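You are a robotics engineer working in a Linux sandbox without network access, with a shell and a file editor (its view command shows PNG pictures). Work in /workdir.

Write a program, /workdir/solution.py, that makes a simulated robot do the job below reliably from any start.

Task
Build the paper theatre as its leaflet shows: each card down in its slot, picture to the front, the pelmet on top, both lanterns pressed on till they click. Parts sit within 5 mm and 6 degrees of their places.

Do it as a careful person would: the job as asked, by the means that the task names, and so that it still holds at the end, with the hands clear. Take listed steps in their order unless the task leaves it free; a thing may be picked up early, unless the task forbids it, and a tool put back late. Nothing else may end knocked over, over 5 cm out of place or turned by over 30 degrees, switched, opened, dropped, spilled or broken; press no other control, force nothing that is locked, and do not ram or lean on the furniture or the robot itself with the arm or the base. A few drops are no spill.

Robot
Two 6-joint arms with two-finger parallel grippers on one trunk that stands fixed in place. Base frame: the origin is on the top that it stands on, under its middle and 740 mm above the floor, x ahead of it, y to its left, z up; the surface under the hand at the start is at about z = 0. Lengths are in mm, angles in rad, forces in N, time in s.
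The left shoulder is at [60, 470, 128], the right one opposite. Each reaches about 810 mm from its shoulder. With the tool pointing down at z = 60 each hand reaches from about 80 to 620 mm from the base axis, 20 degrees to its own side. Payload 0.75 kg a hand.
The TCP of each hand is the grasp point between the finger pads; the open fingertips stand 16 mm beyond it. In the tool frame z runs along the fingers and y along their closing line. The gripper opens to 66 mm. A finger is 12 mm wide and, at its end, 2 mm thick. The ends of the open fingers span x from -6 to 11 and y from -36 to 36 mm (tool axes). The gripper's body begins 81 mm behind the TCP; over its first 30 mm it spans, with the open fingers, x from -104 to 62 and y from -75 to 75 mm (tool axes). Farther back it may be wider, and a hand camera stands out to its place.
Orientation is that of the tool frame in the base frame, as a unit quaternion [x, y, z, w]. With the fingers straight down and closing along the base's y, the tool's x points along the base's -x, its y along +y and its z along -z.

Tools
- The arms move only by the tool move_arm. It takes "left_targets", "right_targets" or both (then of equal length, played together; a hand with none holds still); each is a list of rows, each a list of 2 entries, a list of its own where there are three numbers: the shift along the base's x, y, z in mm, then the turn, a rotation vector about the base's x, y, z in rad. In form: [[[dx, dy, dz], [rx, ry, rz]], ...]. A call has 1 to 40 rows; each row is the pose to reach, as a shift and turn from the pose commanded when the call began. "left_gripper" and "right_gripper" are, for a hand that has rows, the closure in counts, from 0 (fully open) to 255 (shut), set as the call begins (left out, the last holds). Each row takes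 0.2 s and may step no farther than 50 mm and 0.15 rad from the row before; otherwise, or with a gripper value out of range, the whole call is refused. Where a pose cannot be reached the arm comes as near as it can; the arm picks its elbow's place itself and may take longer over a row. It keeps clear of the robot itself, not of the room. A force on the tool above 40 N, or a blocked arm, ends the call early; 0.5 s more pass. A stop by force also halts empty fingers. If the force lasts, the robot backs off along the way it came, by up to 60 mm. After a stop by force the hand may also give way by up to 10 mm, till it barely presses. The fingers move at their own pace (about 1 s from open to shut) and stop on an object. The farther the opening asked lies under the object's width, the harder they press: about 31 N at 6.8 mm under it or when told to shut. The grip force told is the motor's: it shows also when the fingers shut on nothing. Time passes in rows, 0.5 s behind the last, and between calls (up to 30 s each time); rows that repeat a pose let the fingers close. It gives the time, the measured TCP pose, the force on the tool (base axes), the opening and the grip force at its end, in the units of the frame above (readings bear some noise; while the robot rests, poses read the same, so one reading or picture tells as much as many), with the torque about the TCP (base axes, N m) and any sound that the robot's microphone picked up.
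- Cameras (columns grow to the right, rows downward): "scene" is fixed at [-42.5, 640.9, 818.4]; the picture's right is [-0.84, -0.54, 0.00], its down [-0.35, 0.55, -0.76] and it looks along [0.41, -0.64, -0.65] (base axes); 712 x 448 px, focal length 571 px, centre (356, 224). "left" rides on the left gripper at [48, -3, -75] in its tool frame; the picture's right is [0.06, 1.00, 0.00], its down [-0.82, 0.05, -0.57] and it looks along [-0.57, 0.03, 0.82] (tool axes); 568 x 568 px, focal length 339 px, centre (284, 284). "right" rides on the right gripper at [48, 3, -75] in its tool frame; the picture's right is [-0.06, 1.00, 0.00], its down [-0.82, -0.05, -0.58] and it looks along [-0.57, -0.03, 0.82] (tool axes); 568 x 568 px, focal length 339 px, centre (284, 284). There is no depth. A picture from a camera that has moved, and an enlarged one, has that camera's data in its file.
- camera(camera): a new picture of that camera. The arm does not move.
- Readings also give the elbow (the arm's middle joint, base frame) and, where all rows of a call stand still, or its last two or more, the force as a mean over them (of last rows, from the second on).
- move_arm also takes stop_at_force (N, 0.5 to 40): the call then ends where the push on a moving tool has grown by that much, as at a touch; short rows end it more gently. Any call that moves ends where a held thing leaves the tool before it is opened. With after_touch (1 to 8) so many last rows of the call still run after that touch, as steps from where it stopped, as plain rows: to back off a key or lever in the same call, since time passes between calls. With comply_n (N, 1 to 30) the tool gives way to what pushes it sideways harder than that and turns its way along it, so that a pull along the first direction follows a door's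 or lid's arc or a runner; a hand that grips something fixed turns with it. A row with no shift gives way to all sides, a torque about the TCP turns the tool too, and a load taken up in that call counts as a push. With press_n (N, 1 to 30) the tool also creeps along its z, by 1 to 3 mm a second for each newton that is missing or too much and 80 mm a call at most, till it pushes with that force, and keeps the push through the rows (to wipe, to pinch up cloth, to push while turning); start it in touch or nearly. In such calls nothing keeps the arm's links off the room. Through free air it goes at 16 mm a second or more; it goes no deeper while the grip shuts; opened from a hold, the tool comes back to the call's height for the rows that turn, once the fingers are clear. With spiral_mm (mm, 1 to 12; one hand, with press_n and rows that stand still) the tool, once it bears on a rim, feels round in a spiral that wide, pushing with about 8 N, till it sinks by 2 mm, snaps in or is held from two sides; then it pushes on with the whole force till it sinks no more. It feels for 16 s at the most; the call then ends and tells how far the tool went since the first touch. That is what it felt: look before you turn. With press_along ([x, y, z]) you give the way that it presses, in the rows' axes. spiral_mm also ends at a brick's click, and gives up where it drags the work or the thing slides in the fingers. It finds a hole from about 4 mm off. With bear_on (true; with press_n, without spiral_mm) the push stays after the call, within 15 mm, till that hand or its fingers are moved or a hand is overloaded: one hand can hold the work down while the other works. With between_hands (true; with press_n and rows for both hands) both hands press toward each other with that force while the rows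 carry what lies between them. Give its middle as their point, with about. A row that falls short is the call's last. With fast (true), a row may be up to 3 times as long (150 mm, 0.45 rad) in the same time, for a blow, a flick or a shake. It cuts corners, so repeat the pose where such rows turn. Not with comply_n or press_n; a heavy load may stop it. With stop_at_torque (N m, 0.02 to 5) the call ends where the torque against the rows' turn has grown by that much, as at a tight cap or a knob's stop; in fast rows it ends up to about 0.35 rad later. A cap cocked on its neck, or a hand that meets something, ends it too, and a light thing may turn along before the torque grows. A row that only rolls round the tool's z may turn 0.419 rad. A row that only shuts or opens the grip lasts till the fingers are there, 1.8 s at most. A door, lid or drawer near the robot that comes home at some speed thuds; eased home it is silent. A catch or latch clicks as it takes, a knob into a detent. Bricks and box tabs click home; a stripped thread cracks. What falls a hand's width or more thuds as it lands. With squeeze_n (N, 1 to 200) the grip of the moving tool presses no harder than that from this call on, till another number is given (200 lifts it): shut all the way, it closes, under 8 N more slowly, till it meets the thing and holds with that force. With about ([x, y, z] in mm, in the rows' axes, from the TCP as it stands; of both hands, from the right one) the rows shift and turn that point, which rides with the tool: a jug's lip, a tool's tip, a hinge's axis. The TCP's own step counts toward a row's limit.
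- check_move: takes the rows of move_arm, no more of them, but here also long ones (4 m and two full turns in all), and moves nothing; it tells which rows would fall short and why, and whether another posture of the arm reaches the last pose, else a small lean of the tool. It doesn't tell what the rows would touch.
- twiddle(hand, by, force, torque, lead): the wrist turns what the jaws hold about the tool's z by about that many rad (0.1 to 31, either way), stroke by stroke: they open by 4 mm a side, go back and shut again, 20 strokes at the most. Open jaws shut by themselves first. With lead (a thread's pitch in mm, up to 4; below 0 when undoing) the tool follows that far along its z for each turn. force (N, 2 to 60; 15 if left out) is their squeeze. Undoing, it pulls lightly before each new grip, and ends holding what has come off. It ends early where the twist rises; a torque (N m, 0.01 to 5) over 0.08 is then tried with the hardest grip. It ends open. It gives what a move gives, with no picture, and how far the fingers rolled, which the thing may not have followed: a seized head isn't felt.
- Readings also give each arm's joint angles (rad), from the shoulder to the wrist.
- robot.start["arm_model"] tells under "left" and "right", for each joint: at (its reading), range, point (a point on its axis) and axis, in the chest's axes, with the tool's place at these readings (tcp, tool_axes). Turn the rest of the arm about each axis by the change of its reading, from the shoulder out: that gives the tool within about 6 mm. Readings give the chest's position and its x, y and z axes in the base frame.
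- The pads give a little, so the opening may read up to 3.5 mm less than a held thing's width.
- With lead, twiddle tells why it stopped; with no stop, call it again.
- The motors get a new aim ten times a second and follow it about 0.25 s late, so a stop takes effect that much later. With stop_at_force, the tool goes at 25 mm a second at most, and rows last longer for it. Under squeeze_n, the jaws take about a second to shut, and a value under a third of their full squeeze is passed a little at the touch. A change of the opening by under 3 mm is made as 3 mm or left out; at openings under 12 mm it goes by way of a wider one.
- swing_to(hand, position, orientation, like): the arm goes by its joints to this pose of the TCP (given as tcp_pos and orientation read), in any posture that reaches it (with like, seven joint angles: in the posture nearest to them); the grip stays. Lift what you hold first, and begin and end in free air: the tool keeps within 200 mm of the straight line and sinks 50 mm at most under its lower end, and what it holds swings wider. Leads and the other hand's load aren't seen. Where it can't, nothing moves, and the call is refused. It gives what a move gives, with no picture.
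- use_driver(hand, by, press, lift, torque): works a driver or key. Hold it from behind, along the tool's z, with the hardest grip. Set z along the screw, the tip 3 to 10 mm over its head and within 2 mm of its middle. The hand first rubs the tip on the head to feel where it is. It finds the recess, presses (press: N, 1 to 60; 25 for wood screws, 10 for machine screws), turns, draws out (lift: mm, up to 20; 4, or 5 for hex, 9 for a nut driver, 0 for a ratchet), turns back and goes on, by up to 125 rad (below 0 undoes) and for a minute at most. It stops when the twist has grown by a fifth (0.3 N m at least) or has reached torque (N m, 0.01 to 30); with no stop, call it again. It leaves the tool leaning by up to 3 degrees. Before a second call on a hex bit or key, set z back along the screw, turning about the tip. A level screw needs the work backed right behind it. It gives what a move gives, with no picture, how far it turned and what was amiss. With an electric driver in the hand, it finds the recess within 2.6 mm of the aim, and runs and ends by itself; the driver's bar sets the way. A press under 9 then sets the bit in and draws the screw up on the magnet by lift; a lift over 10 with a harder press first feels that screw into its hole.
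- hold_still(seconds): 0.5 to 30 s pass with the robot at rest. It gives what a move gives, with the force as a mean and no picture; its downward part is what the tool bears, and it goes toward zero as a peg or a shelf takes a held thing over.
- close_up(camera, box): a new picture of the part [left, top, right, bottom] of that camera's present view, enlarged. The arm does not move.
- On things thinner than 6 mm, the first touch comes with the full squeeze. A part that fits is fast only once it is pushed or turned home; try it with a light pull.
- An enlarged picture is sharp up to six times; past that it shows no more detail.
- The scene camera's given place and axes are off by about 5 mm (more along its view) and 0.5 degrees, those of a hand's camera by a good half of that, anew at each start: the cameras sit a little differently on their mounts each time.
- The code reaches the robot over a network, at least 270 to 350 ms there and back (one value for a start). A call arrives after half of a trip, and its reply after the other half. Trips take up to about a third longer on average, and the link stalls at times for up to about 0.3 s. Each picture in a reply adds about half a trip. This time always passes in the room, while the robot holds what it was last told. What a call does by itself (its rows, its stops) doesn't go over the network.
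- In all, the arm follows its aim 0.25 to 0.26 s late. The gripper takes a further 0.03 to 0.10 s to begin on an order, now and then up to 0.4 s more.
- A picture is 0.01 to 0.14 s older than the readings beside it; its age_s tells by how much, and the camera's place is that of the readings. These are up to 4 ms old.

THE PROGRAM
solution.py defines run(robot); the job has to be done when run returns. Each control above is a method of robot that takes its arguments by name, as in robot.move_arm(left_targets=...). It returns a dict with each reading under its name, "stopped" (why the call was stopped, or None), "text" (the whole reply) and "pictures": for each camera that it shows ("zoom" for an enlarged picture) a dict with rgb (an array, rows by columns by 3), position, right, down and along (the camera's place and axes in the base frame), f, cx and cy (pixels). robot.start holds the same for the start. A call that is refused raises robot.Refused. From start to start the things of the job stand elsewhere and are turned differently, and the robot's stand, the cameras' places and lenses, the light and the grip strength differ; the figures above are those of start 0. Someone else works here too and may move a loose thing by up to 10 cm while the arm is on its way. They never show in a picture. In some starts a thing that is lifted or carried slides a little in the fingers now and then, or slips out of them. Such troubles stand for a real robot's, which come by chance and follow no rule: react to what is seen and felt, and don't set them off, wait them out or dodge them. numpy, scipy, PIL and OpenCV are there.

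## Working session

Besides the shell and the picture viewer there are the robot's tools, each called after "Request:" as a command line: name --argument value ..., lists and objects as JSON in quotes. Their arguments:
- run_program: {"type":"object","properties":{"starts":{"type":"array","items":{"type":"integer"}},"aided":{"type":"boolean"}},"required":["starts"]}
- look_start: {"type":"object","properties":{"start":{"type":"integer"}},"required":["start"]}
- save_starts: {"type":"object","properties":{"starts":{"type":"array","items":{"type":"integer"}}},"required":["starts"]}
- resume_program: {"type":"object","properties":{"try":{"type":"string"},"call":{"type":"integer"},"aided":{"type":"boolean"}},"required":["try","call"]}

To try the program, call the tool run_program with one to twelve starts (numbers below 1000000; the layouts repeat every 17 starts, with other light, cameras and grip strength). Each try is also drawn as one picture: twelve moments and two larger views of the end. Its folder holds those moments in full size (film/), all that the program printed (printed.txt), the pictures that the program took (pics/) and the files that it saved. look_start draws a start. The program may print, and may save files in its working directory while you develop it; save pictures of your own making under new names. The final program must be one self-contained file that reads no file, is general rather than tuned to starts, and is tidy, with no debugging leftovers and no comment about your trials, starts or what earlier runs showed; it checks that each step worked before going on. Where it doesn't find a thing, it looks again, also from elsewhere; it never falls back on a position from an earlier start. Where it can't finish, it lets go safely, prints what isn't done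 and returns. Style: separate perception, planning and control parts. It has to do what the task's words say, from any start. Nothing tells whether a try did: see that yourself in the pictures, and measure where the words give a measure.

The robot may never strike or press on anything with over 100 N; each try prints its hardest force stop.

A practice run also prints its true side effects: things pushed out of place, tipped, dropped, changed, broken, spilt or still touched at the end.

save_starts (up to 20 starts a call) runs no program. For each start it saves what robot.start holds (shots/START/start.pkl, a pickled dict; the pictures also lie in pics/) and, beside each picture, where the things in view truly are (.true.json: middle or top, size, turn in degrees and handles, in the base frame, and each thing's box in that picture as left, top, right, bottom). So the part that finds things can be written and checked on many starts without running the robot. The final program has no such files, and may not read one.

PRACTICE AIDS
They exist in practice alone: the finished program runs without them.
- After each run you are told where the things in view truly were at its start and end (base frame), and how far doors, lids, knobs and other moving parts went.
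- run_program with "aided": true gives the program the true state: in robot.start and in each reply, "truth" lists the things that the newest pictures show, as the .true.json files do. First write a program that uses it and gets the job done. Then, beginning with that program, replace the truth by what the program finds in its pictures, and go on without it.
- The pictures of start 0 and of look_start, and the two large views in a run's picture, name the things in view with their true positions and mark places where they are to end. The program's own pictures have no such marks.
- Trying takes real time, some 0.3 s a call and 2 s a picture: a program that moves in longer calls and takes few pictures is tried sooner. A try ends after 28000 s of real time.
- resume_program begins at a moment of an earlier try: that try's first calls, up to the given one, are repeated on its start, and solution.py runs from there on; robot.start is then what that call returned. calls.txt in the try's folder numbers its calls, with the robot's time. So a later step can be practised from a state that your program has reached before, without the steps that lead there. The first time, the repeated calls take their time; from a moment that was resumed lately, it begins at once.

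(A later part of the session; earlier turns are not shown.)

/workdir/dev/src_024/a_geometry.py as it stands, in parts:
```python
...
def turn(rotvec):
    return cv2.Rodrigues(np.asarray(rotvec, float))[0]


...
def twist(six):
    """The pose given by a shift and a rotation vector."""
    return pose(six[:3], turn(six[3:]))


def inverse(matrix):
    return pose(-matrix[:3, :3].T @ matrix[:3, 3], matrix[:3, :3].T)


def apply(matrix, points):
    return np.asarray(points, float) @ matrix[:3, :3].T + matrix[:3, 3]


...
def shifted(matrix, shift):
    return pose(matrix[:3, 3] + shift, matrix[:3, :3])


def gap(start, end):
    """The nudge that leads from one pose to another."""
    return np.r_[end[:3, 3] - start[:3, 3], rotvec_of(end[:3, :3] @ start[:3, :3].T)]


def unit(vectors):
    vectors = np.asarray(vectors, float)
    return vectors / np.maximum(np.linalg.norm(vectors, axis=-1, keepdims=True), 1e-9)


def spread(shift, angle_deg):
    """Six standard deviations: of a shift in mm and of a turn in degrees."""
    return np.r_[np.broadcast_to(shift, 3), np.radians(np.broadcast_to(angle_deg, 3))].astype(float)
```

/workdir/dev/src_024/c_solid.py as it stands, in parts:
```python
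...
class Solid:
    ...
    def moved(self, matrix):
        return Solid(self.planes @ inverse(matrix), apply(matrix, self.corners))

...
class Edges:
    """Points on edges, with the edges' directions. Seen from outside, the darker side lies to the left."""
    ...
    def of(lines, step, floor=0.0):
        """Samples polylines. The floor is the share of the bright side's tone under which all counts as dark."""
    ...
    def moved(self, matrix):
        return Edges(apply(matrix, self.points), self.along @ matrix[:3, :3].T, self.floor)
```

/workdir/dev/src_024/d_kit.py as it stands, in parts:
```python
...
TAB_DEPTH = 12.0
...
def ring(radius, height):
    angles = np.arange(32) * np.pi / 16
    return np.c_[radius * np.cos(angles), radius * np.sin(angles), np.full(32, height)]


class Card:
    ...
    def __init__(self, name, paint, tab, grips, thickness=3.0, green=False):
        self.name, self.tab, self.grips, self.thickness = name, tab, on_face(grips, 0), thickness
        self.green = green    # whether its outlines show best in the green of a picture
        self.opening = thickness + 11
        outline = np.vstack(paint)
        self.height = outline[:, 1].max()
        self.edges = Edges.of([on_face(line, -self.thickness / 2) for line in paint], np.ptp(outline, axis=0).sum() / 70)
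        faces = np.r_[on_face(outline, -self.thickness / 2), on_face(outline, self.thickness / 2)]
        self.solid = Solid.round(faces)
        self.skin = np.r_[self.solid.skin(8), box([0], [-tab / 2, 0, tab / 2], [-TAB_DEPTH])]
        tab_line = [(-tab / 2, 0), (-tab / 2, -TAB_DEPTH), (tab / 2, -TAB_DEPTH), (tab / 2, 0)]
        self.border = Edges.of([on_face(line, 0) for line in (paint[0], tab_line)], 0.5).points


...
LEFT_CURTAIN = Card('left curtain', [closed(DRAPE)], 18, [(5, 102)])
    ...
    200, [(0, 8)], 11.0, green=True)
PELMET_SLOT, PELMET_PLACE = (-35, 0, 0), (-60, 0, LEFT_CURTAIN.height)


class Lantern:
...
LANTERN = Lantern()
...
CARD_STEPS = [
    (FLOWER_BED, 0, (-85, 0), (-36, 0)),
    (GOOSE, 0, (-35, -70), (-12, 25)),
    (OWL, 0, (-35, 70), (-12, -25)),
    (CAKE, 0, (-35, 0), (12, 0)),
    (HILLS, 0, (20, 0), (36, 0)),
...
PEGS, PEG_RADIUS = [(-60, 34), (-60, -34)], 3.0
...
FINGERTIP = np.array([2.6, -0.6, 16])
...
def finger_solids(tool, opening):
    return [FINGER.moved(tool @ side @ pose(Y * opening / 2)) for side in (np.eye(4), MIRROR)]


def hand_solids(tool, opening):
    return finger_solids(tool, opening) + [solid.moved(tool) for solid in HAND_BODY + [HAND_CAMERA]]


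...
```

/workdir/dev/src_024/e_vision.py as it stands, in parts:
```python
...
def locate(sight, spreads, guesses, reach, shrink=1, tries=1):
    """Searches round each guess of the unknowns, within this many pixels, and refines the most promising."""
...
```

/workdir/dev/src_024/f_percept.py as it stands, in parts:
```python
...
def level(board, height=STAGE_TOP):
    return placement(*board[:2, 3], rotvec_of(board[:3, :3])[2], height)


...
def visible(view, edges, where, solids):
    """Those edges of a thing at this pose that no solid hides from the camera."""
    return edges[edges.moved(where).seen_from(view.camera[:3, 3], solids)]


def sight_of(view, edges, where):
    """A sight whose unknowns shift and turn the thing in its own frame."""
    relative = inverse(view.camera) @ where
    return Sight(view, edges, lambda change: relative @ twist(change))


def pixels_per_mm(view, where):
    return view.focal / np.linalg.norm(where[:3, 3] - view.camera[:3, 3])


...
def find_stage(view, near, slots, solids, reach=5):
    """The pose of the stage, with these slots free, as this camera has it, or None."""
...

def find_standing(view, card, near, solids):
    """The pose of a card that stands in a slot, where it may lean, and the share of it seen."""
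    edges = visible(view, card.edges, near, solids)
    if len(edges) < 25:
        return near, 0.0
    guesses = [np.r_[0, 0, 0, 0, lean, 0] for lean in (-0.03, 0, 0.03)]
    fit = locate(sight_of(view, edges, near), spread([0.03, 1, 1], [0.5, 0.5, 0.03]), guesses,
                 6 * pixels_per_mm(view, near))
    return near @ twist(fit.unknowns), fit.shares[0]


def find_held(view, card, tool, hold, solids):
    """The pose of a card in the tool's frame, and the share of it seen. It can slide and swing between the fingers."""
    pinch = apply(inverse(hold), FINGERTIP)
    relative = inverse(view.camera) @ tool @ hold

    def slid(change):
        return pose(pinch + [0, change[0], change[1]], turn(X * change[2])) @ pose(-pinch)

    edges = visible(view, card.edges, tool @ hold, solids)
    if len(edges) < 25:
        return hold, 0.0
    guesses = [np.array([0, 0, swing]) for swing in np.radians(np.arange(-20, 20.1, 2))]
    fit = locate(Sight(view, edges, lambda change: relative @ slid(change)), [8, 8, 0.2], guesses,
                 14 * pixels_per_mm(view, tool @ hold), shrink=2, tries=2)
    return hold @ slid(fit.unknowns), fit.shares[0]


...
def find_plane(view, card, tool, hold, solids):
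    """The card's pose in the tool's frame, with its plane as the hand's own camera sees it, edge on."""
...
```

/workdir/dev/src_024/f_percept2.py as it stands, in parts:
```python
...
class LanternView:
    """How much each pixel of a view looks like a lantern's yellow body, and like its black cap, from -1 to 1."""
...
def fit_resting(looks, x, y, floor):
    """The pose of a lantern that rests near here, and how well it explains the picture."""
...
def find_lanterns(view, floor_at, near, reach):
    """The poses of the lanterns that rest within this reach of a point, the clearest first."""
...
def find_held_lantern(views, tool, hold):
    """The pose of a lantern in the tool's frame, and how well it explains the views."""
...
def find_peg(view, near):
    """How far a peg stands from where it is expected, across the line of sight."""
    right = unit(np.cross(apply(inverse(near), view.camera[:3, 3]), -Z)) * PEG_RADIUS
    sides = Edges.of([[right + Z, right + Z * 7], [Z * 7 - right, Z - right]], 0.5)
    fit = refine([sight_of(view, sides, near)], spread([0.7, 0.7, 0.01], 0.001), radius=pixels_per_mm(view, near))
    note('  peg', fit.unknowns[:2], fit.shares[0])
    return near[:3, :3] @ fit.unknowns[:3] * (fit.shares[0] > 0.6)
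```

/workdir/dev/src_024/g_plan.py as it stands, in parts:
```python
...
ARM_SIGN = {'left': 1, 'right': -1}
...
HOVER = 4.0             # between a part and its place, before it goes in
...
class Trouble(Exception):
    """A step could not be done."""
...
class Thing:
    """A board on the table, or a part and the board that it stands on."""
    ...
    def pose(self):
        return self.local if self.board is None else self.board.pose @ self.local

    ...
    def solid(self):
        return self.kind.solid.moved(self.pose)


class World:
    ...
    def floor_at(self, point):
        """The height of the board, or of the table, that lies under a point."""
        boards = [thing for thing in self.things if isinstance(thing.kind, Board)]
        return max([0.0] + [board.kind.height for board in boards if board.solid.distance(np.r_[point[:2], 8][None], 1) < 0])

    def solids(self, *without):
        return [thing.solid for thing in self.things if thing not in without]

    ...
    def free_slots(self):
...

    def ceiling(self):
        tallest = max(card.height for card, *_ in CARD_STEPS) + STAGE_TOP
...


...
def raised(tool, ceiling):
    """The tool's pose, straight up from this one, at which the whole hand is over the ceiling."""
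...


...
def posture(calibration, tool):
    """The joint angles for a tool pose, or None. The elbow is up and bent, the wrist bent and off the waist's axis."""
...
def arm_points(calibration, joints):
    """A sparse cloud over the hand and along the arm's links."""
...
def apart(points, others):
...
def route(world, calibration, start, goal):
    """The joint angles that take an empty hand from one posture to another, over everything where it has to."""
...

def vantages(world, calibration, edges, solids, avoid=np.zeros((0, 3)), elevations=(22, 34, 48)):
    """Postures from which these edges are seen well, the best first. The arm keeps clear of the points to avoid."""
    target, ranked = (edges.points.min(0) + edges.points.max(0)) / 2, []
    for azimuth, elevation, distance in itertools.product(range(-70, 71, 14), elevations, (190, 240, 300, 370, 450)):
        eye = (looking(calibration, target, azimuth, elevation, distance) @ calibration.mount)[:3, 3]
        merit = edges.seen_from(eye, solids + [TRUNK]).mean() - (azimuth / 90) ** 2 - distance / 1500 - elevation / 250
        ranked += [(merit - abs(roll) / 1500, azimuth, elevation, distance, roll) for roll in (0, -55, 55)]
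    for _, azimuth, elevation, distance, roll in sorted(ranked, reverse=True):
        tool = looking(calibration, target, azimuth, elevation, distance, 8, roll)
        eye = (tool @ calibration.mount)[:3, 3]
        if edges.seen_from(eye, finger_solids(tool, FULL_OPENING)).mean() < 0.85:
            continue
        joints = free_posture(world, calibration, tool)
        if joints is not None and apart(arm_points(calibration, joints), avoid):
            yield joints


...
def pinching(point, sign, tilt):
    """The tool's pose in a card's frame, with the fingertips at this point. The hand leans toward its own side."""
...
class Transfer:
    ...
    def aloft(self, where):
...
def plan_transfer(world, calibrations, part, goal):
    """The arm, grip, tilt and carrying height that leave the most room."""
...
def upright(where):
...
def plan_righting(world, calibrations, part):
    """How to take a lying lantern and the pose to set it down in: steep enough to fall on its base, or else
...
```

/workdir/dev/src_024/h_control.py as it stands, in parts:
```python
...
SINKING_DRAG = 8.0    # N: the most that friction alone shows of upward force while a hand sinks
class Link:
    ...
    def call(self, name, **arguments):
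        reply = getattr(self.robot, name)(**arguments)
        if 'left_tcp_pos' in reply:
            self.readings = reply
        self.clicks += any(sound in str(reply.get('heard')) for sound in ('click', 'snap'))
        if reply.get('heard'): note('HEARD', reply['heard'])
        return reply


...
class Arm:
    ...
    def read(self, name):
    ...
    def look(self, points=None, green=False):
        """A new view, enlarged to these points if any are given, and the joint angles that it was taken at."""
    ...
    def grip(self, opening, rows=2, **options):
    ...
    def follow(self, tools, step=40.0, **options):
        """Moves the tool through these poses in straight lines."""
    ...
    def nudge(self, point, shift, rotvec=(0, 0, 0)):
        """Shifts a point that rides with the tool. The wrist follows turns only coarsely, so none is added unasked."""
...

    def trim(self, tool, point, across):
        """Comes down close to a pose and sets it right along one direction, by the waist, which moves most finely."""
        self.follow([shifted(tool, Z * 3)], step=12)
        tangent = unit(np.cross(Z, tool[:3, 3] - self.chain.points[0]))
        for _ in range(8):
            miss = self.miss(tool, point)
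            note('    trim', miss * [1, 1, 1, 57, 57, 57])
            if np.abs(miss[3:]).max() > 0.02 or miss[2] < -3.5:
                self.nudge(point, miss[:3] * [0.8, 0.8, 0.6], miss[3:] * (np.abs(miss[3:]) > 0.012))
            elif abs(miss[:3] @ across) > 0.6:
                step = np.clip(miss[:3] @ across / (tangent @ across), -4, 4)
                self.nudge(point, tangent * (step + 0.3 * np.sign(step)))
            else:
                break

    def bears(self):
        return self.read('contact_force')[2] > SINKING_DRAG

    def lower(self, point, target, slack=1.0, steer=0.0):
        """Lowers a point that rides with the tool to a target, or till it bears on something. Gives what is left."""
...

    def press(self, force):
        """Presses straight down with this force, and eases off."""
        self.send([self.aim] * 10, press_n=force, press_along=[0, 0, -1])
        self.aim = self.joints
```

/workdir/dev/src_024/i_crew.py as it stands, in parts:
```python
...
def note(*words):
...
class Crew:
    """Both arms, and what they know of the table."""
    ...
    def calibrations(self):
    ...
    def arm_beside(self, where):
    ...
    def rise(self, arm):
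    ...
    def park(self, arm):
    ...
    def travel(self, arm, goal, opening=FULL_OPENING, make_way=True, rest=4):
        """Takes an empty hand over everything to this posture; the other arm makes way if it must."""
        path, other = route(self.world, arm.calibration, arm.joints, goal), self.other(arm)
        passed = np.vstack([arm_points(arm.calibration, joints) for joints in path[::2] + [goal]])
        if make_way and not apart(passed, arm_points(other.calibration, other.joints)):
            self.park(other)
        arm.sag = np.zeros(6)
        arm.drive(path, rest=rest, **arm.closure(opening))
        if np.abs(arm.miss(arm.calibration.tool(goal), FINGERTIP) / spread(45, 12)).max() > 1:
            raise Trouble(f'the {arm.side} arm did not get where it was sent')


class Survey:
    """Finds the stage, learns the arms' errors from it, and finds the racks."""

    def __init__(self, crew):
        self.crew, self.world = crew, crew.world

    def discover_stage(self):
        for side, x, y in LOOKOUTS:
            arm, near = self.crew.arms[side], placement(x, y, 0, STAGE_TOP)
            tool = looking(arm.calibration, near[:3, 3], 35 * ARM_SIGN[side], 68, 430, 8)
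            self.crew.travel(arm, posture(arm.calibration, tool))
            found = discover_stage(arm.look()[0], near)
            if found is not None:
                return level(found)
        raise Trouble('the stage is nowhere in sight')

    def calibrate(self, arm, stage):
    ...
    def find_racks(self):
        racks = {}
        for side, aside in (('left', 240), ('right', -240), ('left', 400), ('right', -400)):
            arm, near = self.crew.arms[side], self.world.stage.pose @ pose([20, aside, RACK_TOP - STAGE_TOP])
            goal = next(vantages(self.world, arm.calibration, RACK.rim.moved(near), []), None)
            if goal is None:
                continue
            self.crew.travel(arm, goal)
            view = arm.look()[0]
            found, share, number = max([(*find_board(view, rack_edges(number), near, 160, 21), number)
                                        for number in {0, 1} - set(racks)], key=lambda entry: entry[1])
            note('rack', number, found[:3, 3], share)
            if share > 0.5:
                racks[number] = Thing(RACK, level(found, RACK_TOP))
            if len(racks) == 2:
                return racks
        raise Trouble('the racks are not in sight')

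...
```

```bash
cd /workdir && python3 - <<'E'
def sub(path,old,new):
    s=open(path).read(); assert s.count(old)==1,(path,old,s.count(old)); open(path,'w').write(s.replace(old,new))
# ---- control
sub('src/h_control.py','''        reply = getattr(self.robot, name)(**arguments)
''','''        try:
            reply = getattr(self.robot, name)(**arguments)
        except self.robot.Refused as refusal:
            raise Trouble(f'the robot refused a call: {refusal}') from refusal
''')
sub('src/h_control.py',"        if reply.get('heard'): note('HEARD', reply['heard'])\n","        note('HEARD', reply['heard']) if reply.get('heard') else None\n")
s=open('src/h_control.py').read()
a,b=s.index('    def trim('),s.index('    def bears(')
s=s[:a]+'''    def sidle(self, shift, across):
        """Makes good a shift along one direction by way of the waist, which moves most finely."""
        tangent = unit(np.cross(Z, self.tool[:3, 3] - self.chain.points[0]))
        step = np.clip(shift / (tangent @ across), -4, 4)
        self.nudge(FINGERTIP, tangent * (step + 0.3 * np.sign(step)))

    def trim(self, tool, point, across, leeway=(0.02, 0.02, 0.02)):
        """Comes down close to a pose, turned as that within the leeway, and sets it right along one direction."""
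        self.follow([shifted(tool, Z * 3)], step=12)
        for _ in range(10):
            miss = self.miss(tool, point)
            note('    trim', miss * [1, 1, 1, 57, 57, 57])
            turns = np.abs(miss[3:]) / leeway
            if turns.max() > 1 or miss[2] < -3.5:
                self.nudge(point, miss[:3] * [0.8, 0.8, 0.6 * (miss[2] < -1.5)], miss[3:] * (turns > 0.6))
            elif abs(miss[:3] @ across) > 0.6:
                self.sidle(miss[:3] @ across, across)
            else:
                break

'''+s[b:]
s=s[:s.index('    def press(')]+'''    def press(self, point, target, force):
        """Presses a point that rides with the tool down toward a target, till this force or a click."""
        clicks = self.link.clicks
        for _ in range(22):
            miss = target - apply(self.tool, point)
            if self.link.clicks > clicks or self.read('contact_force')[2] > SINKING_DRAG + force or miss[2] > 0:
                break
            if self.nudge(point, np.r_[miss[:2] - np.clip(miss[:2], -0.4, 0.4), -1.3])['stopped']:
                break
            note('    press', apply(self.tool, point) - target, self.opening, self.read('contact_force'))
'''
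open('src/h_control.py','w').write(s)
# ---- crew
sub('src/i_crew.py','''        path, other = route(''','''        if goal is None:
            raise Trouble(f'the {arm.side} arm cannot reach that far')
        path, other = route(''')
sub('src/i_crew.py','''            raise Trouble(f'the {arm.side} arm did not get where it was sent')
''','''            raise Trouble(f'the {arm.side} arm did not get where it was sent')

    def views(self, edges, solids=(), count=2):
        """Brings the hands' cameras, one after the other, to see these edges. Yields each arm and its view."""
        nearer = self.arm_beside(pose(edges.points.mean(0)))
        for arm in (nearer, self.other(nearer))[:count]:
            goal = next(vantages(self.world, arm.calibration, edges, list(solids), elevations=(38, 50, 62)), None)
            if goal is not None:
                self.travel(arm, goal)
                yield arm, arm.look()[0]

    def stage_in(self, view, hiders):
        """The stage's pose as this view has it, or None. It is searched for widely if it is not where it was."""
        for reach in (5, 110):
            found = find_stage(view, self.world.stage.pose, self.world.free_slots(), hiders, reach)
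            if found is not None:
                return found
        return None
''')
# ---- plan
sub('src/g_plan.py','avoid=np.zeros((0, 3)), elevations=(22, 34, 48)):','avoid=np.zeros((0, 3)), elevations=(22, 34, 48),\n             azimuths=range(-70, 71, 14)):')
sub('src/g_plan.py','itertools.product(range(-70, 71, 14), elevations,','itertools.product(azimuths, elevations,')
# ---- percept
s=open('src/f_percept.py').read()
a,b=s.index('def find_standing('),s.index('def find_held(')
s=s[:a]+'''def find_standing(view, card, near, solids, reach=6):
    """The pose of a card that stands in a slot, where it may lean, and the share of it seen; None where it is hidden."""
    edges = visible(view, card.edges, near, solids)
    if len(edges) < 25:
        return near, None
    guesses = [np.r_[0, 0, 0, 0, lean, 0] for lean in np.radians(np.arange(-3, 3.1, 0.5))]
    fit = locate(sight_of(view, edges, near), spread([0.5, 1, 1], [0.7, 2, 0.7]), guesses, reach * pixels_per_mm(view, near))
    return near @ twist(fit.unknowns), fit.shares[0]


'''+s[b:]
open('src/f_percept.py','w').write(s)
sub('src/d_kit.py','''        self.opening = thickness + 11
''','''        self.opening = thickness + (11 if grips[0][1] < 90 and thickness < 5 else 20)
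''')
E
cat > src/j_job.py <<'E'
# ======================================================================================================
# The job: taking each part to its place
# ======================================================================================================


class Handling:
    """One arm takes a part up, carries it and sets it down."""

    def __init__(self, crew, part, transfer):
        self.crew, self.world, self.part, self.kind, self.transfer = crew, crew.world, part, part.kind, transfer
        self.arm = crew.arms[transfer.side]
        note('plan', self.kind.name, self.arm.side, 'tilt', np.degrees(np.arccos(-self.transfer.tool(transfer.start)[2, 2])), transfer.height)

    @property
    def held(self):
        return self.arm.tool @ self.transfer.hold

    def holds(self):
        return -2.2 < self.arm.opening - self.kind.thickness < 2.5

    def over_part(self, where, gap_over):
        """The tool's pose straight above its grip on the part at this pose, with the fingertips this far over it."""
        taking = self.transfer.tool(where)
        top = self.kind.solid.moved(where).corners[:, 2].max()
        return shifted(taking, Z * (top - apply(taking, FINGERTIP)[2] + gap_over))

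    def approach(self, where, opening):
        tool = raised(self.over_part(where, 0), self.world.ceiling())
        self.crew.travel(self.arm, posture(self.arm.calibration, tool), opening, make_way=opening is not None, rest=1)

    def sight_lantern(self):
        """Makes sure from close by that the lantern is still there, and learns its place better."""
        self.arm.follow([self.over_part(self.transfer.start, 30)], rest=2)
        middle = apply(self.part.pose, Z * 7)
        found, share = fit_resting(LanternView(self.arm.look()[0]), *middle[:2], self.world.floor_at(middle))
        note('  sighted', apply(found, Z * 7) - middle, share)
        if share < 0.4 or found[:3, 2] @ self.part.pose[:3, 2] < 0.9:
            raise Trouble('a lantern is not where it was')
        self.transfer.start = found @ inverse(self.part.pose) @ self.transfer.start
        self.part.local = found

    def grasp(self, where):
        arm, transfer = self.arm, self.transfer
        arm.follow([self.over_part(where, 14)])
        if arm.lower(FINGERTIP, apply(transfer.tool(where), FINGERTIP), slack=1.3, steer=0.5) > 5:
            raise Trouble(f'something is in the way of taking the {self.kind.name}')
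        arm.grip(0, 3)
        note('gripped', arm.opening, arm.miss(transfer.tool(where), FINGERTIP) * [1, 1, 1, 57, 57, 57])
        if not self.holds():
            raise Trouble(f'the {self.kind.name} is not where it was')
        slide = gap(np.eye(4), inverse(self.held) @ where)
        transfer.hold = transfer.hold @ twist(slide * [0, 1, 1, 1, 0, 0])

    def take(self):
        self.approach(self.transfer.start, self.kind.opening)
        if self.kind is LANTERN:
            self.sight_lantern()
        self.grasp(self.transfer.start)
        self.world.things.remove(self.part)
        self.withdraw()

    def withdraw(self):
        self.arm.follow([shifted(self.arm.tool, Z * 18)], step=6, free=False, rest=0)

    def carry(self, where):
        self.approach(where, None)

    def let_go(self):
        self.arm.grip(self.kind.opening, 3)
        if self.part not in self.world.things:
            self.world.things.append(self.part)
        self.crew.rise(self.arm)

    def set_down(self, where):
        tool = self.transfer.tool(where)
        self.carry(where)
        self.arm.follow([shifted(tool, Z * (self.kind.depth + 12))], step=20)
        self.arm.lower(FINGERTIP, apply(tool, FINGERTIP) - Z, slack=0.8, steer=0.4)
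        self.let_go()

    def abandon(self):
        """Puts the part back if it is still being carried, and takes the hand away."""
        if self.part not in self.world.things and self.holds():
            self.withdraw()
            self.set_down(self.transfer.start)
        else:
            self.let_go()


class Righting(Handling):
    """Sets a lying lantern on its base, or lays it where that can be done."""

    def __init__(self, crew, part):
        transfer, self.goal = plan_righting(crew.world, crew.calibrations(), part)
        super().__init__(crew, part, transfer)
        note('righting', self.goal[:3, 3], self.goal[:3, 2])

    def carry_out(self):
        self.take()
        self.part.local = self.goal
        self.set_down(self.goal)


class Errand(Handling):
    """One arm takes a part to its place on the stage, while the other arm's camera watches."""
    attempts = 8

    def __init__(self, crew, part, place):
        self.place = place
        self.stage = crew.world.stage.pose    # as the carrying arm has it
        self.tie = np.eye(4)                  # from the watching arm's world to the carrying arm's
        super().__init__(crew, part, plan_transfer(crew.world, crew.calibrations(), part, self.goal))
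        self.viewer = crew.other(self.arm)
        self.post = self.vantage()

    @property
    def goal(self):
        return self.stage @ self.place

    @property
    def mouth(self):
        """The frame in which the part's foot is at the origin just as it begins to go in."""
        return self.goal @ pose(self.kind.foot + Z * self.kind.depth)

    @property
    def foot(self):
        return apply(self.transfer.hold, self.kind.foot)

    def progress(self):
        return apply(inverse(self.mouth) @ self.arm.tool, self.foot)

    def tool_over_goal(self, gap_under, aside=0.0):
        """The tool's pose with the part this far short of entering."""
        return self.transfer.tool(self.goal @ pose([aside, 0, self.kind.depth + gap_under]))

    def vantage(self, edges=None, **angles):
        """A posture in which the other arm sees these edges, or else the part over its place, and is not in the way."""
        hover = self.tool_over_goal(HOVER)
        hiders = self.world.solids(self.part, self.world.stage) + hand_solids(hover, self.kind.thickness)
        edges = edges or self.kind.edges.moved(hover @ self.transfer.hold)
        avoid = np.r_[self.transfer.placing, apply(hover @ self.transfer.hold, self.kind.solid.corners)]
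        for joints in vantages(self.world, self.viewer.calibration, edges, hiders, avoid, **angles):
            return joints
        raise Trouble(f'the place of the {self.kind.name} cannot be watched')

    def take_post(self, joints, rest=0):
        if np.abs(self.viewer.joints - joints).max() > 0.1:
            self.crew.travel(self.viewer, joints, make_way=False, rest=rest)

    def watch(self, where, green=False):
        """The other camera's view, enlarged round the part at this pose."""
        corners = self.kind.solid.corners
        view = self.viewer.look(apply(where, corners + 22 * unit(corners - corners.mean(0))), green)[0]
        view.camera = self.tie @ view.camera
        return view

    def hiders(self, viewer):
        return self.crew.hiders(viewer) + [self.kind.solid.moved(self.held)]

    def watched_stage(self):
        """The stage as the watching arm has it."""
        found, before = self.crew.stage_in(self.viewer.look()[0], self.hiders(self.viewer)), self.world.stage.pose
        if found is None:
            raise Trouble('the stage is not seen')
        self.world.stage.local = level(found)
        if np.linalg.norm(gap(before, found)[:2]) > 20:
            raise Trouble('the stage has been moved')
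        return found

    def see_stage(self):
        self.take_post(self.post, rest=4)
        self.watched = self.watched_stage()
        self.stage = level(self.watched)
        self.tie = self.stage @ inverse(self.watched)

    def confirm_stage(self):
        self.own_view = self.arm.look()[0]
        self.stage = confirm_stage(self.own_view, self.stage, self.world.free_slots(), self.hiders(self.arm))
        self.tie = self.stage @ inverse(self.watched)

    def adopt(self, hold, share):
        note('  held', gap(np.eye(4), inverse(self.transfer.hold) @ hold) * [1, 1, 1, 57, 57, 57], share)
        if share < 0.4:
            raise Trouble(f'the {self.kind.name} is not seen in the hand')
        self.transfer.hold = hold

    def fetch(self):
        crew, viewer, transfer = self.crew, self.viewer, self.transfer
        if apart(arm_points(viewer.calibration, self.post), transfer.taking):
            crew.travel(viewer, self.post, rest=0)
        elif not apart(arm_points(viewer.calibration, viewer.joints), np.r_[transfer.taking, transfer.placing]):
            crew.park(viewer)
        self.take()

    def carry_out(self):
        self.fetch()
        for attempt in range(self.attempts):
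            self.carry(self.goal)
            if not self.holds():
                raise Trouble(f'the {self.kind.name} has slipped from the fingers')
            self.measure()
            if self.enter(attempt):
                self.part.board, self.part.local = self.world.stage, self.place
                self.world.things.append(self.part)
                return self.finish()
            self.withdraw()
        raise Trouble(f'the {self.kind.name} does not go in')


class CardErrand(Errand):
    def carry(self, where):
        """Takes the card over everything to just before a place, where its edge shows against the board."""
        way = [self.transfer.aloft(self.held), self.transfer.aloft(where @ pose(-X * 12))]
        self.arm.follow(way, step=30, rest=2)

    def set_down(self, where):
        super().set_down(where)

    def see_hold(self):
        view = self.watch(self.held, self.kind.green)
        self.adopt(*find_held(view, self.kind, self.arm.tool, self.transfer.hold, self.crew.hiders(self.viewer)))

    def measure(self):
        """Finds the stage with both cameras, and the card in the hand."""
        arm, transfer = self.arm, self.transfer
        transfer.hold, _ = find_plane(arm.look()[0], self.kind, arm.tool, transfer.hold, finger_solids(arm.tool, arm.opening))
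        self.see_stage()
        arm.follow([transfer.aloft(self.goal), self.tool_over_goal(HOVER + 16)], step=15, rest=3)
        self.confirm_stage()
        self.see_hold()

    def proud(self, where):
        """How far the higher end of the card's tab is from home."""
        off = gap(self.goal, where)
        note('  home', off * [1, 1, 1, 57, 57, 57])
        return off[2] + np.linalg.norm(off[3:5]) * self.kind.tab / 2

    def enter(self, attempt):
        """Lowers the card to its slot and, where it sticks, strokes it along the slot. Tells whether it went in."""
        arm, mouth, foot = self.arm, self.mouth, self.foot
        aside = (0, 0, 1, -1, 0, 2, -2, 0)[attempt]
        arm.trim(self.tool_over_goal(3, aside), foot, mouth[:3, 0])
        arm.lower(foot, apply(mouth, -Z * 5), slack=0.7)
        for stroke in ARM_SIGN[arm.side] * np.array([3, 3, -4, -4, 4, 4]):
            if self.progress()[2] > -3.5:
                arm.nudge(foot, mouth[:3, :3] @ [1.5 * (aside - self.progress()[0]), stroke, -0.7])
                note('    stroke', self.progress())
        if self.progress()[2] > -3.5:
            return False
        self.push_home()
        self.see_hold()
        return self.proud(self.held) < TAB_DEPTH / 2

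    def push_home(self):
        self.arm.lower(self.foot, apply(self.mouth, -Z * (TAB_DEPTH - 0.5)), slack=0.8, steer=0.5)

    def stands_right(self):
        """Whether the card is seen to be home; the pose that it is seen at."""
        hiders = self.crew.hiders(self.viewer, self.part)
        found, share = find_standing(self.watch(self.goal, self.kind.green), self.kind, self.goal, hiders)
        note('placed', self.kind.name, gap(self.goal, found) * [1, 1, 1, 57, 57, 57], share)
        return share is None or (share > 0.4 and self.proud(found) < 4.5), found

    def finish(self):
        """Lets go, and presses the card down again if it is not seen to be home."""
        for _ in range(3):
            self.let_go()
            right, found = self.stands_right()
            if right:
                return
            self.approach(found, self.kind.opening)
            self.grasp(found)
            self.push_home()
        raise Trouble(f'the {self.kind.name} does not stay in its place')


class PelmetErrand(CardErrand):
    """The curtains may lean a little in their slots, so the pelmet is brought to where their tops are."""
    attempts = 10

    def __init__(self, crew, part, place):
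        super().__init__(crew, part, place)
        self.curtains = crew.world.cards[-2:]
        edges = self.curtains[0].kind.edges.moved(self.curtains[0].pose) + self.curtains[1].kind.edges.moved(self.curtains[1].pose)
        self.side_post = self.vantage(edges, azimuths=ARM_SIGN[self.viewer.side] * np.array([76, 80]), elevations=(25, 33, 42))

    def curtain_tops(self):
        """Looks along the curtains. Gives how far the top of each stands behind its slot."""
        self.take_post(self.side_post, rest=4)
        stage, tops = self.watched_stage(), []
        corners = np.vstack([curtain.solid.corners for curtain in self.curtains])
        view = self.viewer.look(corners + 15 * unit(corners - corners.mean(0)))[0]
        for curtain in self.curtains:
            near, top = stage @ curtain.local, curtain.kind.grips[0] + Z * 20
            hiders = self.crew.hiders(self.viewer, curtain) + [self.kind.solid.moved(self.held)] * self.holds()
            found, share = find_standing(view, curtain.kind, near, hiders, reach=2)
            if not share or share < 0.5:
                raise Trouble('a curtain is not seen in its slot')
            tops.append(apply(inverse(near) @ found, top)[0])
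        note('  tops', np.array(tops))
        return np.array(tops)

    def measure(self):
        left, right = self.curtain_tops()
        self.place = pose(PELMET_PLACE + X * (left + right) / 2, turn(Z * (right - left) / CURTAIN_SPAN))
        super().measure()

    def enter(self, attempt):
        """Lowers the pelmet over both curtains, and sets them upright with it. Tells whether it went on."""
        arm, foot = self.arm, self.foot
        aside = (0, 0, 0, 0.8, -0.8)[attempt % 5]
        arm.trim(self.tool_over_goal(3, aside), foot, self.mouth[:3, 0], leeway=(0.012, 0.02, 0.007))
        note('AT', self.progress(), arm.miss(self.tool_over_goal(3), foot)[3:] * 57)
        arm.lower(foot, apply(self.mouth, [aside, 0, -7]), slack=0.5, steer=0.3)
        self.see_hold()
        entered = self.proud(self.held) < TAB_DEPTH - 3.5
        self.place = pose(PELMET_PLACE)
        if not entered:
            return False
        arm.trim(self.tool_over_goal(-10), self.foot, self.mouth[:3, 0], leeway=(0.012, 0.02, 0.012))
        self.push_home()
        self.see_hold()
        return self.proud(self.held) < 4.5 and self.set_upright()

    def set_upright(self):
        """Tells whether both curtains come upright with the pelmet, as they do if they are in its groove."""
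        for _ in range(3):
            tops = self.curtain_tops()
            if np.abs(tops).max() > 3.5:
                return False
            if abs(tops.mean()) < 0.6:
                break
            self.arm.sidle(-tops.mean(), self.mouth[:3, 0])
        return True

    def stands_right(self):
        lean = self.curtain_tops().mean()
        self.take_post(self.post, rest=4)
        self.tie = self.stage @ inverse(self.watched_stage())
        near = self.goal @ pose(X * lean)
        found, share = find_standing(self.watch(near, True), self.kind, near, self.crew.hiders(self.viewer, self.part))
        note('placed', self.kind.name, gap(self.goal, found) * [1, 1, 1, 57, 57, 57], share)
        return bool(share) and share > 0.5 and self.proud(found) < 4.5 and abs(lean) < 3.5, found

    def push_home(self):
        super().push_home()


class LanternErrand(Errand):
    attempts = 14

    def __init__(self, crew, part, place):
        super().__init__(crew, part, place)
        self.clicks = crew.link.clicks

    def clicked(self):
        return self.crew.link.clicks > self.clicks

    def carry(self, where):
        if np.linalg.norm(gap(self.held, where)[:2]) > 15:
            super().carry(where)
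        self.arm.follow([shifted(self.transfer.tool(where), Z * 53)], step=20, rest=2)

    def see_hold(self, view):
        self.adopt(*find_held_lantern([self.own_view, view], self.arm.tool, self.transfer.hold))

    def measure(self):
        """Finds the stage with both cameras, the peg, and the lantern in the hand."""
        self.see_stage()
        self.arm.follow([self.tool_over_goal(18)], step=15, rest=3)
        self.confirm_stage()
        view = self.watch(self.goal @ pose(Z * 14))
        correction = pose(-find_peg(view, self.goal))
        self.tie, view.camera = correction @ self.tie, correction @ view.camera
        self.see_hold(view)

    def on_peg(self):
        self.own_view = self.arm.look()[0]
        self.see_hold(self.watch(self.held))
        note('  home', self.progress())
        return np.hypot(*self.progress()[:2]) < PEG_RADIUS and self.progress()[2] < -3 and upright(self.held)

    def enter(self, attempt):
        """Lowers the lantern to its peg, bearing on it so lightly that it does not turn in the fingers."""
        arm, foot = self.arm, self.foot
        aside = np.r_[np.zeros((3, 3)), ring(0.8, 0)[::8]][attempt % 7]
        aim = apply(self.mouth, aside + 0.3 * ARM_SIGN[arm.side] * Y)
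        arm.lower(foot, aim + Z * 2.5, steer=0.5)
        for _ in range(3):
            miss = aim - apply(arm.tool, foot)
            if np.hypot(*miss[:2]) > 0.6 and miss[2] < -0.7:
                arm.nudge(foot, miss * [0.7, 0.7, 0.15])
        before = self.progress()
        arm.nudge(foot, (aim - apply(arm.tool, foot)) * [0.4, 0.4, 1] - Z * 2.5)
        note('PECK', before, self.progress(), arm.read('contact_force'))
        for _ in range(2):
            if self.progress()[2] > -1.5 and arm.bears():
                arm.nudge(foot, (aim - apply(arm.tool, foot)) * [1.5, 1.5, 0] + ARM_SIGN[arm.side] * Y)
                note('  SLIDE', self.progress(), arm.read('contact_force'))
        if self.progress()[2] > -1.5 and arm.bears():
            return False
        arm.lower(foot, aim - Z * 6, slack=0.5)
        return self.progress()[2] < -3 and self.on_peg()

    def press_home(self):
        """Presses on the shoulders of the lantern's cap till it clicks."""
        arm = self.arm
        straddling = self.goal @ pinching(Z * 19, ARM_SIGN[arm.side], 0)
        arm.follow([shifted(straddling, Z * 32)], step=12, free=False)
        arm.follow([shifted(straddling, Z * 18)], step=12)
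        arm.grip(7.5)
        arm.lower(FINGERTIP, apply(straddling, FINGERTIP), slack=0.5, steer=0.5)
        if not self.clicked():
            arm.press(FINGERTIP, apply(self.goal, Z * 13), 27)

    def finish(self):
        for _ in range(4):
            self.arm.grip(LANTERN.opening, 3)
            if self.clicked():
                return self.let_go()
            self.press_home()
        raise Trouble('a lantern does not click')
E
cat > src/k_build.py <<'E'
# ======================================================================================================
# The job: the leaflet's steps
# ======================================================================================================

FAULTS = (Trouble, ArithmeticError, LookupError, ValueError, cv2.error)


class Builder:
    def __init__(self, robot):
        self.crew = Crew(robot)
        self.world = self.crew.world
        self.lanterns = []    # those that were last seen loose

    def find_stage_again(self):
        stage = self.world.stage
        for arm, view in self.crew.views(Edges.of([ring(130, 0)], 15).moved(stage.pose)):
            found = self.crew.stage_in(view, self.crew.hiders(arm))
            if found is not None:
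                stage.local = level(found)
                return
        raise Trouble('the stage is nowhere in sight')

    def find_card_again(self, card):
        for arm, view in self.crew.views(card.kind.edges.moved(card.pose), self.world.solids(card)):
            share = find_standing(view, card.kind, card.pose, self.crew.hiders(arm, card), reach=10)[1]
            note('again', card.kind.name, share)
            if share and share > 0.5:
                return
        raise Trouble(f'the {card.kind.name} is no longer in its slot')

    def spot_lantern(self):
        """Looks for a loose lantern: where one was last, then before the pelmet's rack and the stage."""
        world, crew = self.world, self.crew
        world.things = [thing for thing in world.things if thing.kind is not LANTERN or thing.board is world.stage]
        taken = [thing.pose[:3, 3] for thing in world.things if thing.kind is LANTERN]
        places = [lantern.pose[:3, 3] for lantern in self.lanterns if lantern.board is None][:1]
        places += [apply(world.pelmet.board.pose, [x, y, 0]) for x, y in ((-80, 0), (-140, 90), (-120, -90))]
        places += [apply(world.stage.pose, [x, y, 0]) for x, y in ((-130, -50), (0, -50), (-130, 80))]
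        for place in places:
            arm = crew.arm_beside(pose(place))
            goal = next(vantages(world, arm.calibration, Edges.of([ring(70, 0) + place], 15), [], elevations=(50, 62)), None)
            if goal is None:
                continue
            crew.travel(arm, goal)
            found = [Thing(LANTERN, where) for where in find_lanterns(arm.look()[0], world.floor_at, place, 200)
                     if all(np.linalg.norm(where[:3, 3] - peg) > 12 for peg in taken)]
            if found:
                world.things += found
                self.lanterns = sorted(found, key=lambda one: (not upright(one.pose), np.linalg.norm(one.pose[:3, 3] - place)))
                return self.lanterns[0]
        raise Trouble('a lantern is nowhere in sight')

    def attempt(self, handling):
        """Carries a handling out. Gives what went wrong, if anything did, once the hand is free again."""
        try:
            return handling.carry_out()
        except FAULTS as fault:
            note('FAULT', fault, _traceback.format_exc()[-400:] if not isinstance(fault, Trouble) else '')
            handling.abandon()
            return fault

    def fit_lantern(self, peg):
        for _ in range(9):
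            lantern = self.spot_lantern()
            if not upright(lantern.pose):
                fault = self.attempt(Righting(self.crew, lantern)) or Trouble('a lantern does not stand up')
                continue
            fault = self.attempt(LanternErrand(self.crew, lantern, pose([*peg, 0])))
            if fault is None:
                return
            if lantern.board is not None:
                break
            self.find_stage_again()
        raise fault

    def fit_card(self, errand, card, place):
        for _ in range(3):
            fault = self.attempt(errand(self.crew, card, pose(place)))
            if fault is None:
                return
            self.find_stage_again()
            self.find_card_again(card)
        raise fault

    def steps(self):
        """The leaflet's steps: what each is called, and what does it."""
        cards = [(card.name, lambda i=i, slot=slot: self.fit_card(CardErrand, self.world.cards[i], [*slot, 0]))
                 for i, (card, _, _, slot) in enumerate(CARD_STEPS)]
        return ([('lantern', functools.partial(self.fit_lantern, peg)) for peg in PEGS] + cards
                + [('pelmet', lambda: self.fit_card(PelmetErrand, self.world.pelmet, PELMET_PLACE))])

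    def build(self):
        left = self.steps()
        try:
            Survey(self.crew).carry_out()
            while left:
                left[0][1]()
                left.pop(0)
        except FAULTS as fault:
            note('GIVE UP', _traceback.format_exc()[-600:])
            print(f'Stopped: {fault}. Not done: {", ".join(name for name, _ in left)}.')
        else:
            print('The theatre is built.')


def run(robot):
    Builder(robot).build()
E
python3 - <<'E'
s=open('/workdir/src/d_kit.py').read()
s=s.replace("PELMET_SLOT, PELMET_PLACE = (-35, 0, 0), (-60, 0, LEFT_CURTAIN.height)\n","PELMET_SLOT, PELMET_PLACE = (-35, 0, 0), (-60, 0, LEFT_CURTAIN.height)\nCURTAIN_SPAN = 156.0    # between the middles of the curtains' tops\n")
open('/workdir/src/d_kit.py','w').write(s)
s=open('/workdir/src/j_job.py').read()
s=s.replace('''    def set_down(self, where):
        super().set_down(where)

''','').replace('''

    def push_home(self):
        super().push_home()
''','\n')
open('/workdir/src/j_job.py','w').write(s)
E
grep -n "opening" src/g_plan.py src/d_kit.py | head -20
```

```text
src/g_plan.py:232:    room = clearance(swept(hand_skin(part.kind.opening), path), world.obstacles(part), most)
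src/g_plan.py:250:        load = np.r_[hand_skin(kind.opening)[::3], apply(transfer.hold, kind.skin)]
src/d_kit.py:44:        self.opening = thickness + (11 if grips[0][1] < 90 and thickness < 5 else 20)
src/d_kit.py:104:    name, thickness, opening, height = 'lantern', 16.0, 28.0, 21.0
src/d_kit.py:154:# The hand, in the tool's frame. A finger's y is counted from its place at the opening.
src/d_kit.py:168:def finger_edges(opening):
src/d_kit.py:169:    lines = [np.array(line) + Y * opening / 2 for line in FINGER_LINES]
src/d_kit.py:173:def finger_solids(tool, opening):
src/d_kit.py:174:    return [FINGER.moved(tool @ side @ pose(Y * opening / 2)) for side in (np.eye(4), MIRROR)]
src/d_kit.py:177:def hand_solids(tool, opening):
src/d_kit.py:178:    return finger_solids(tool, opening) + [solid.moved(tool) for solid in HAND_BODY + [HAND_CAMERA]]
src/d_kit.py:181:def hand_skin(opening):
src/d_kit.py:182:    finger = FINGER_SKIN + Y * opening / 2
```

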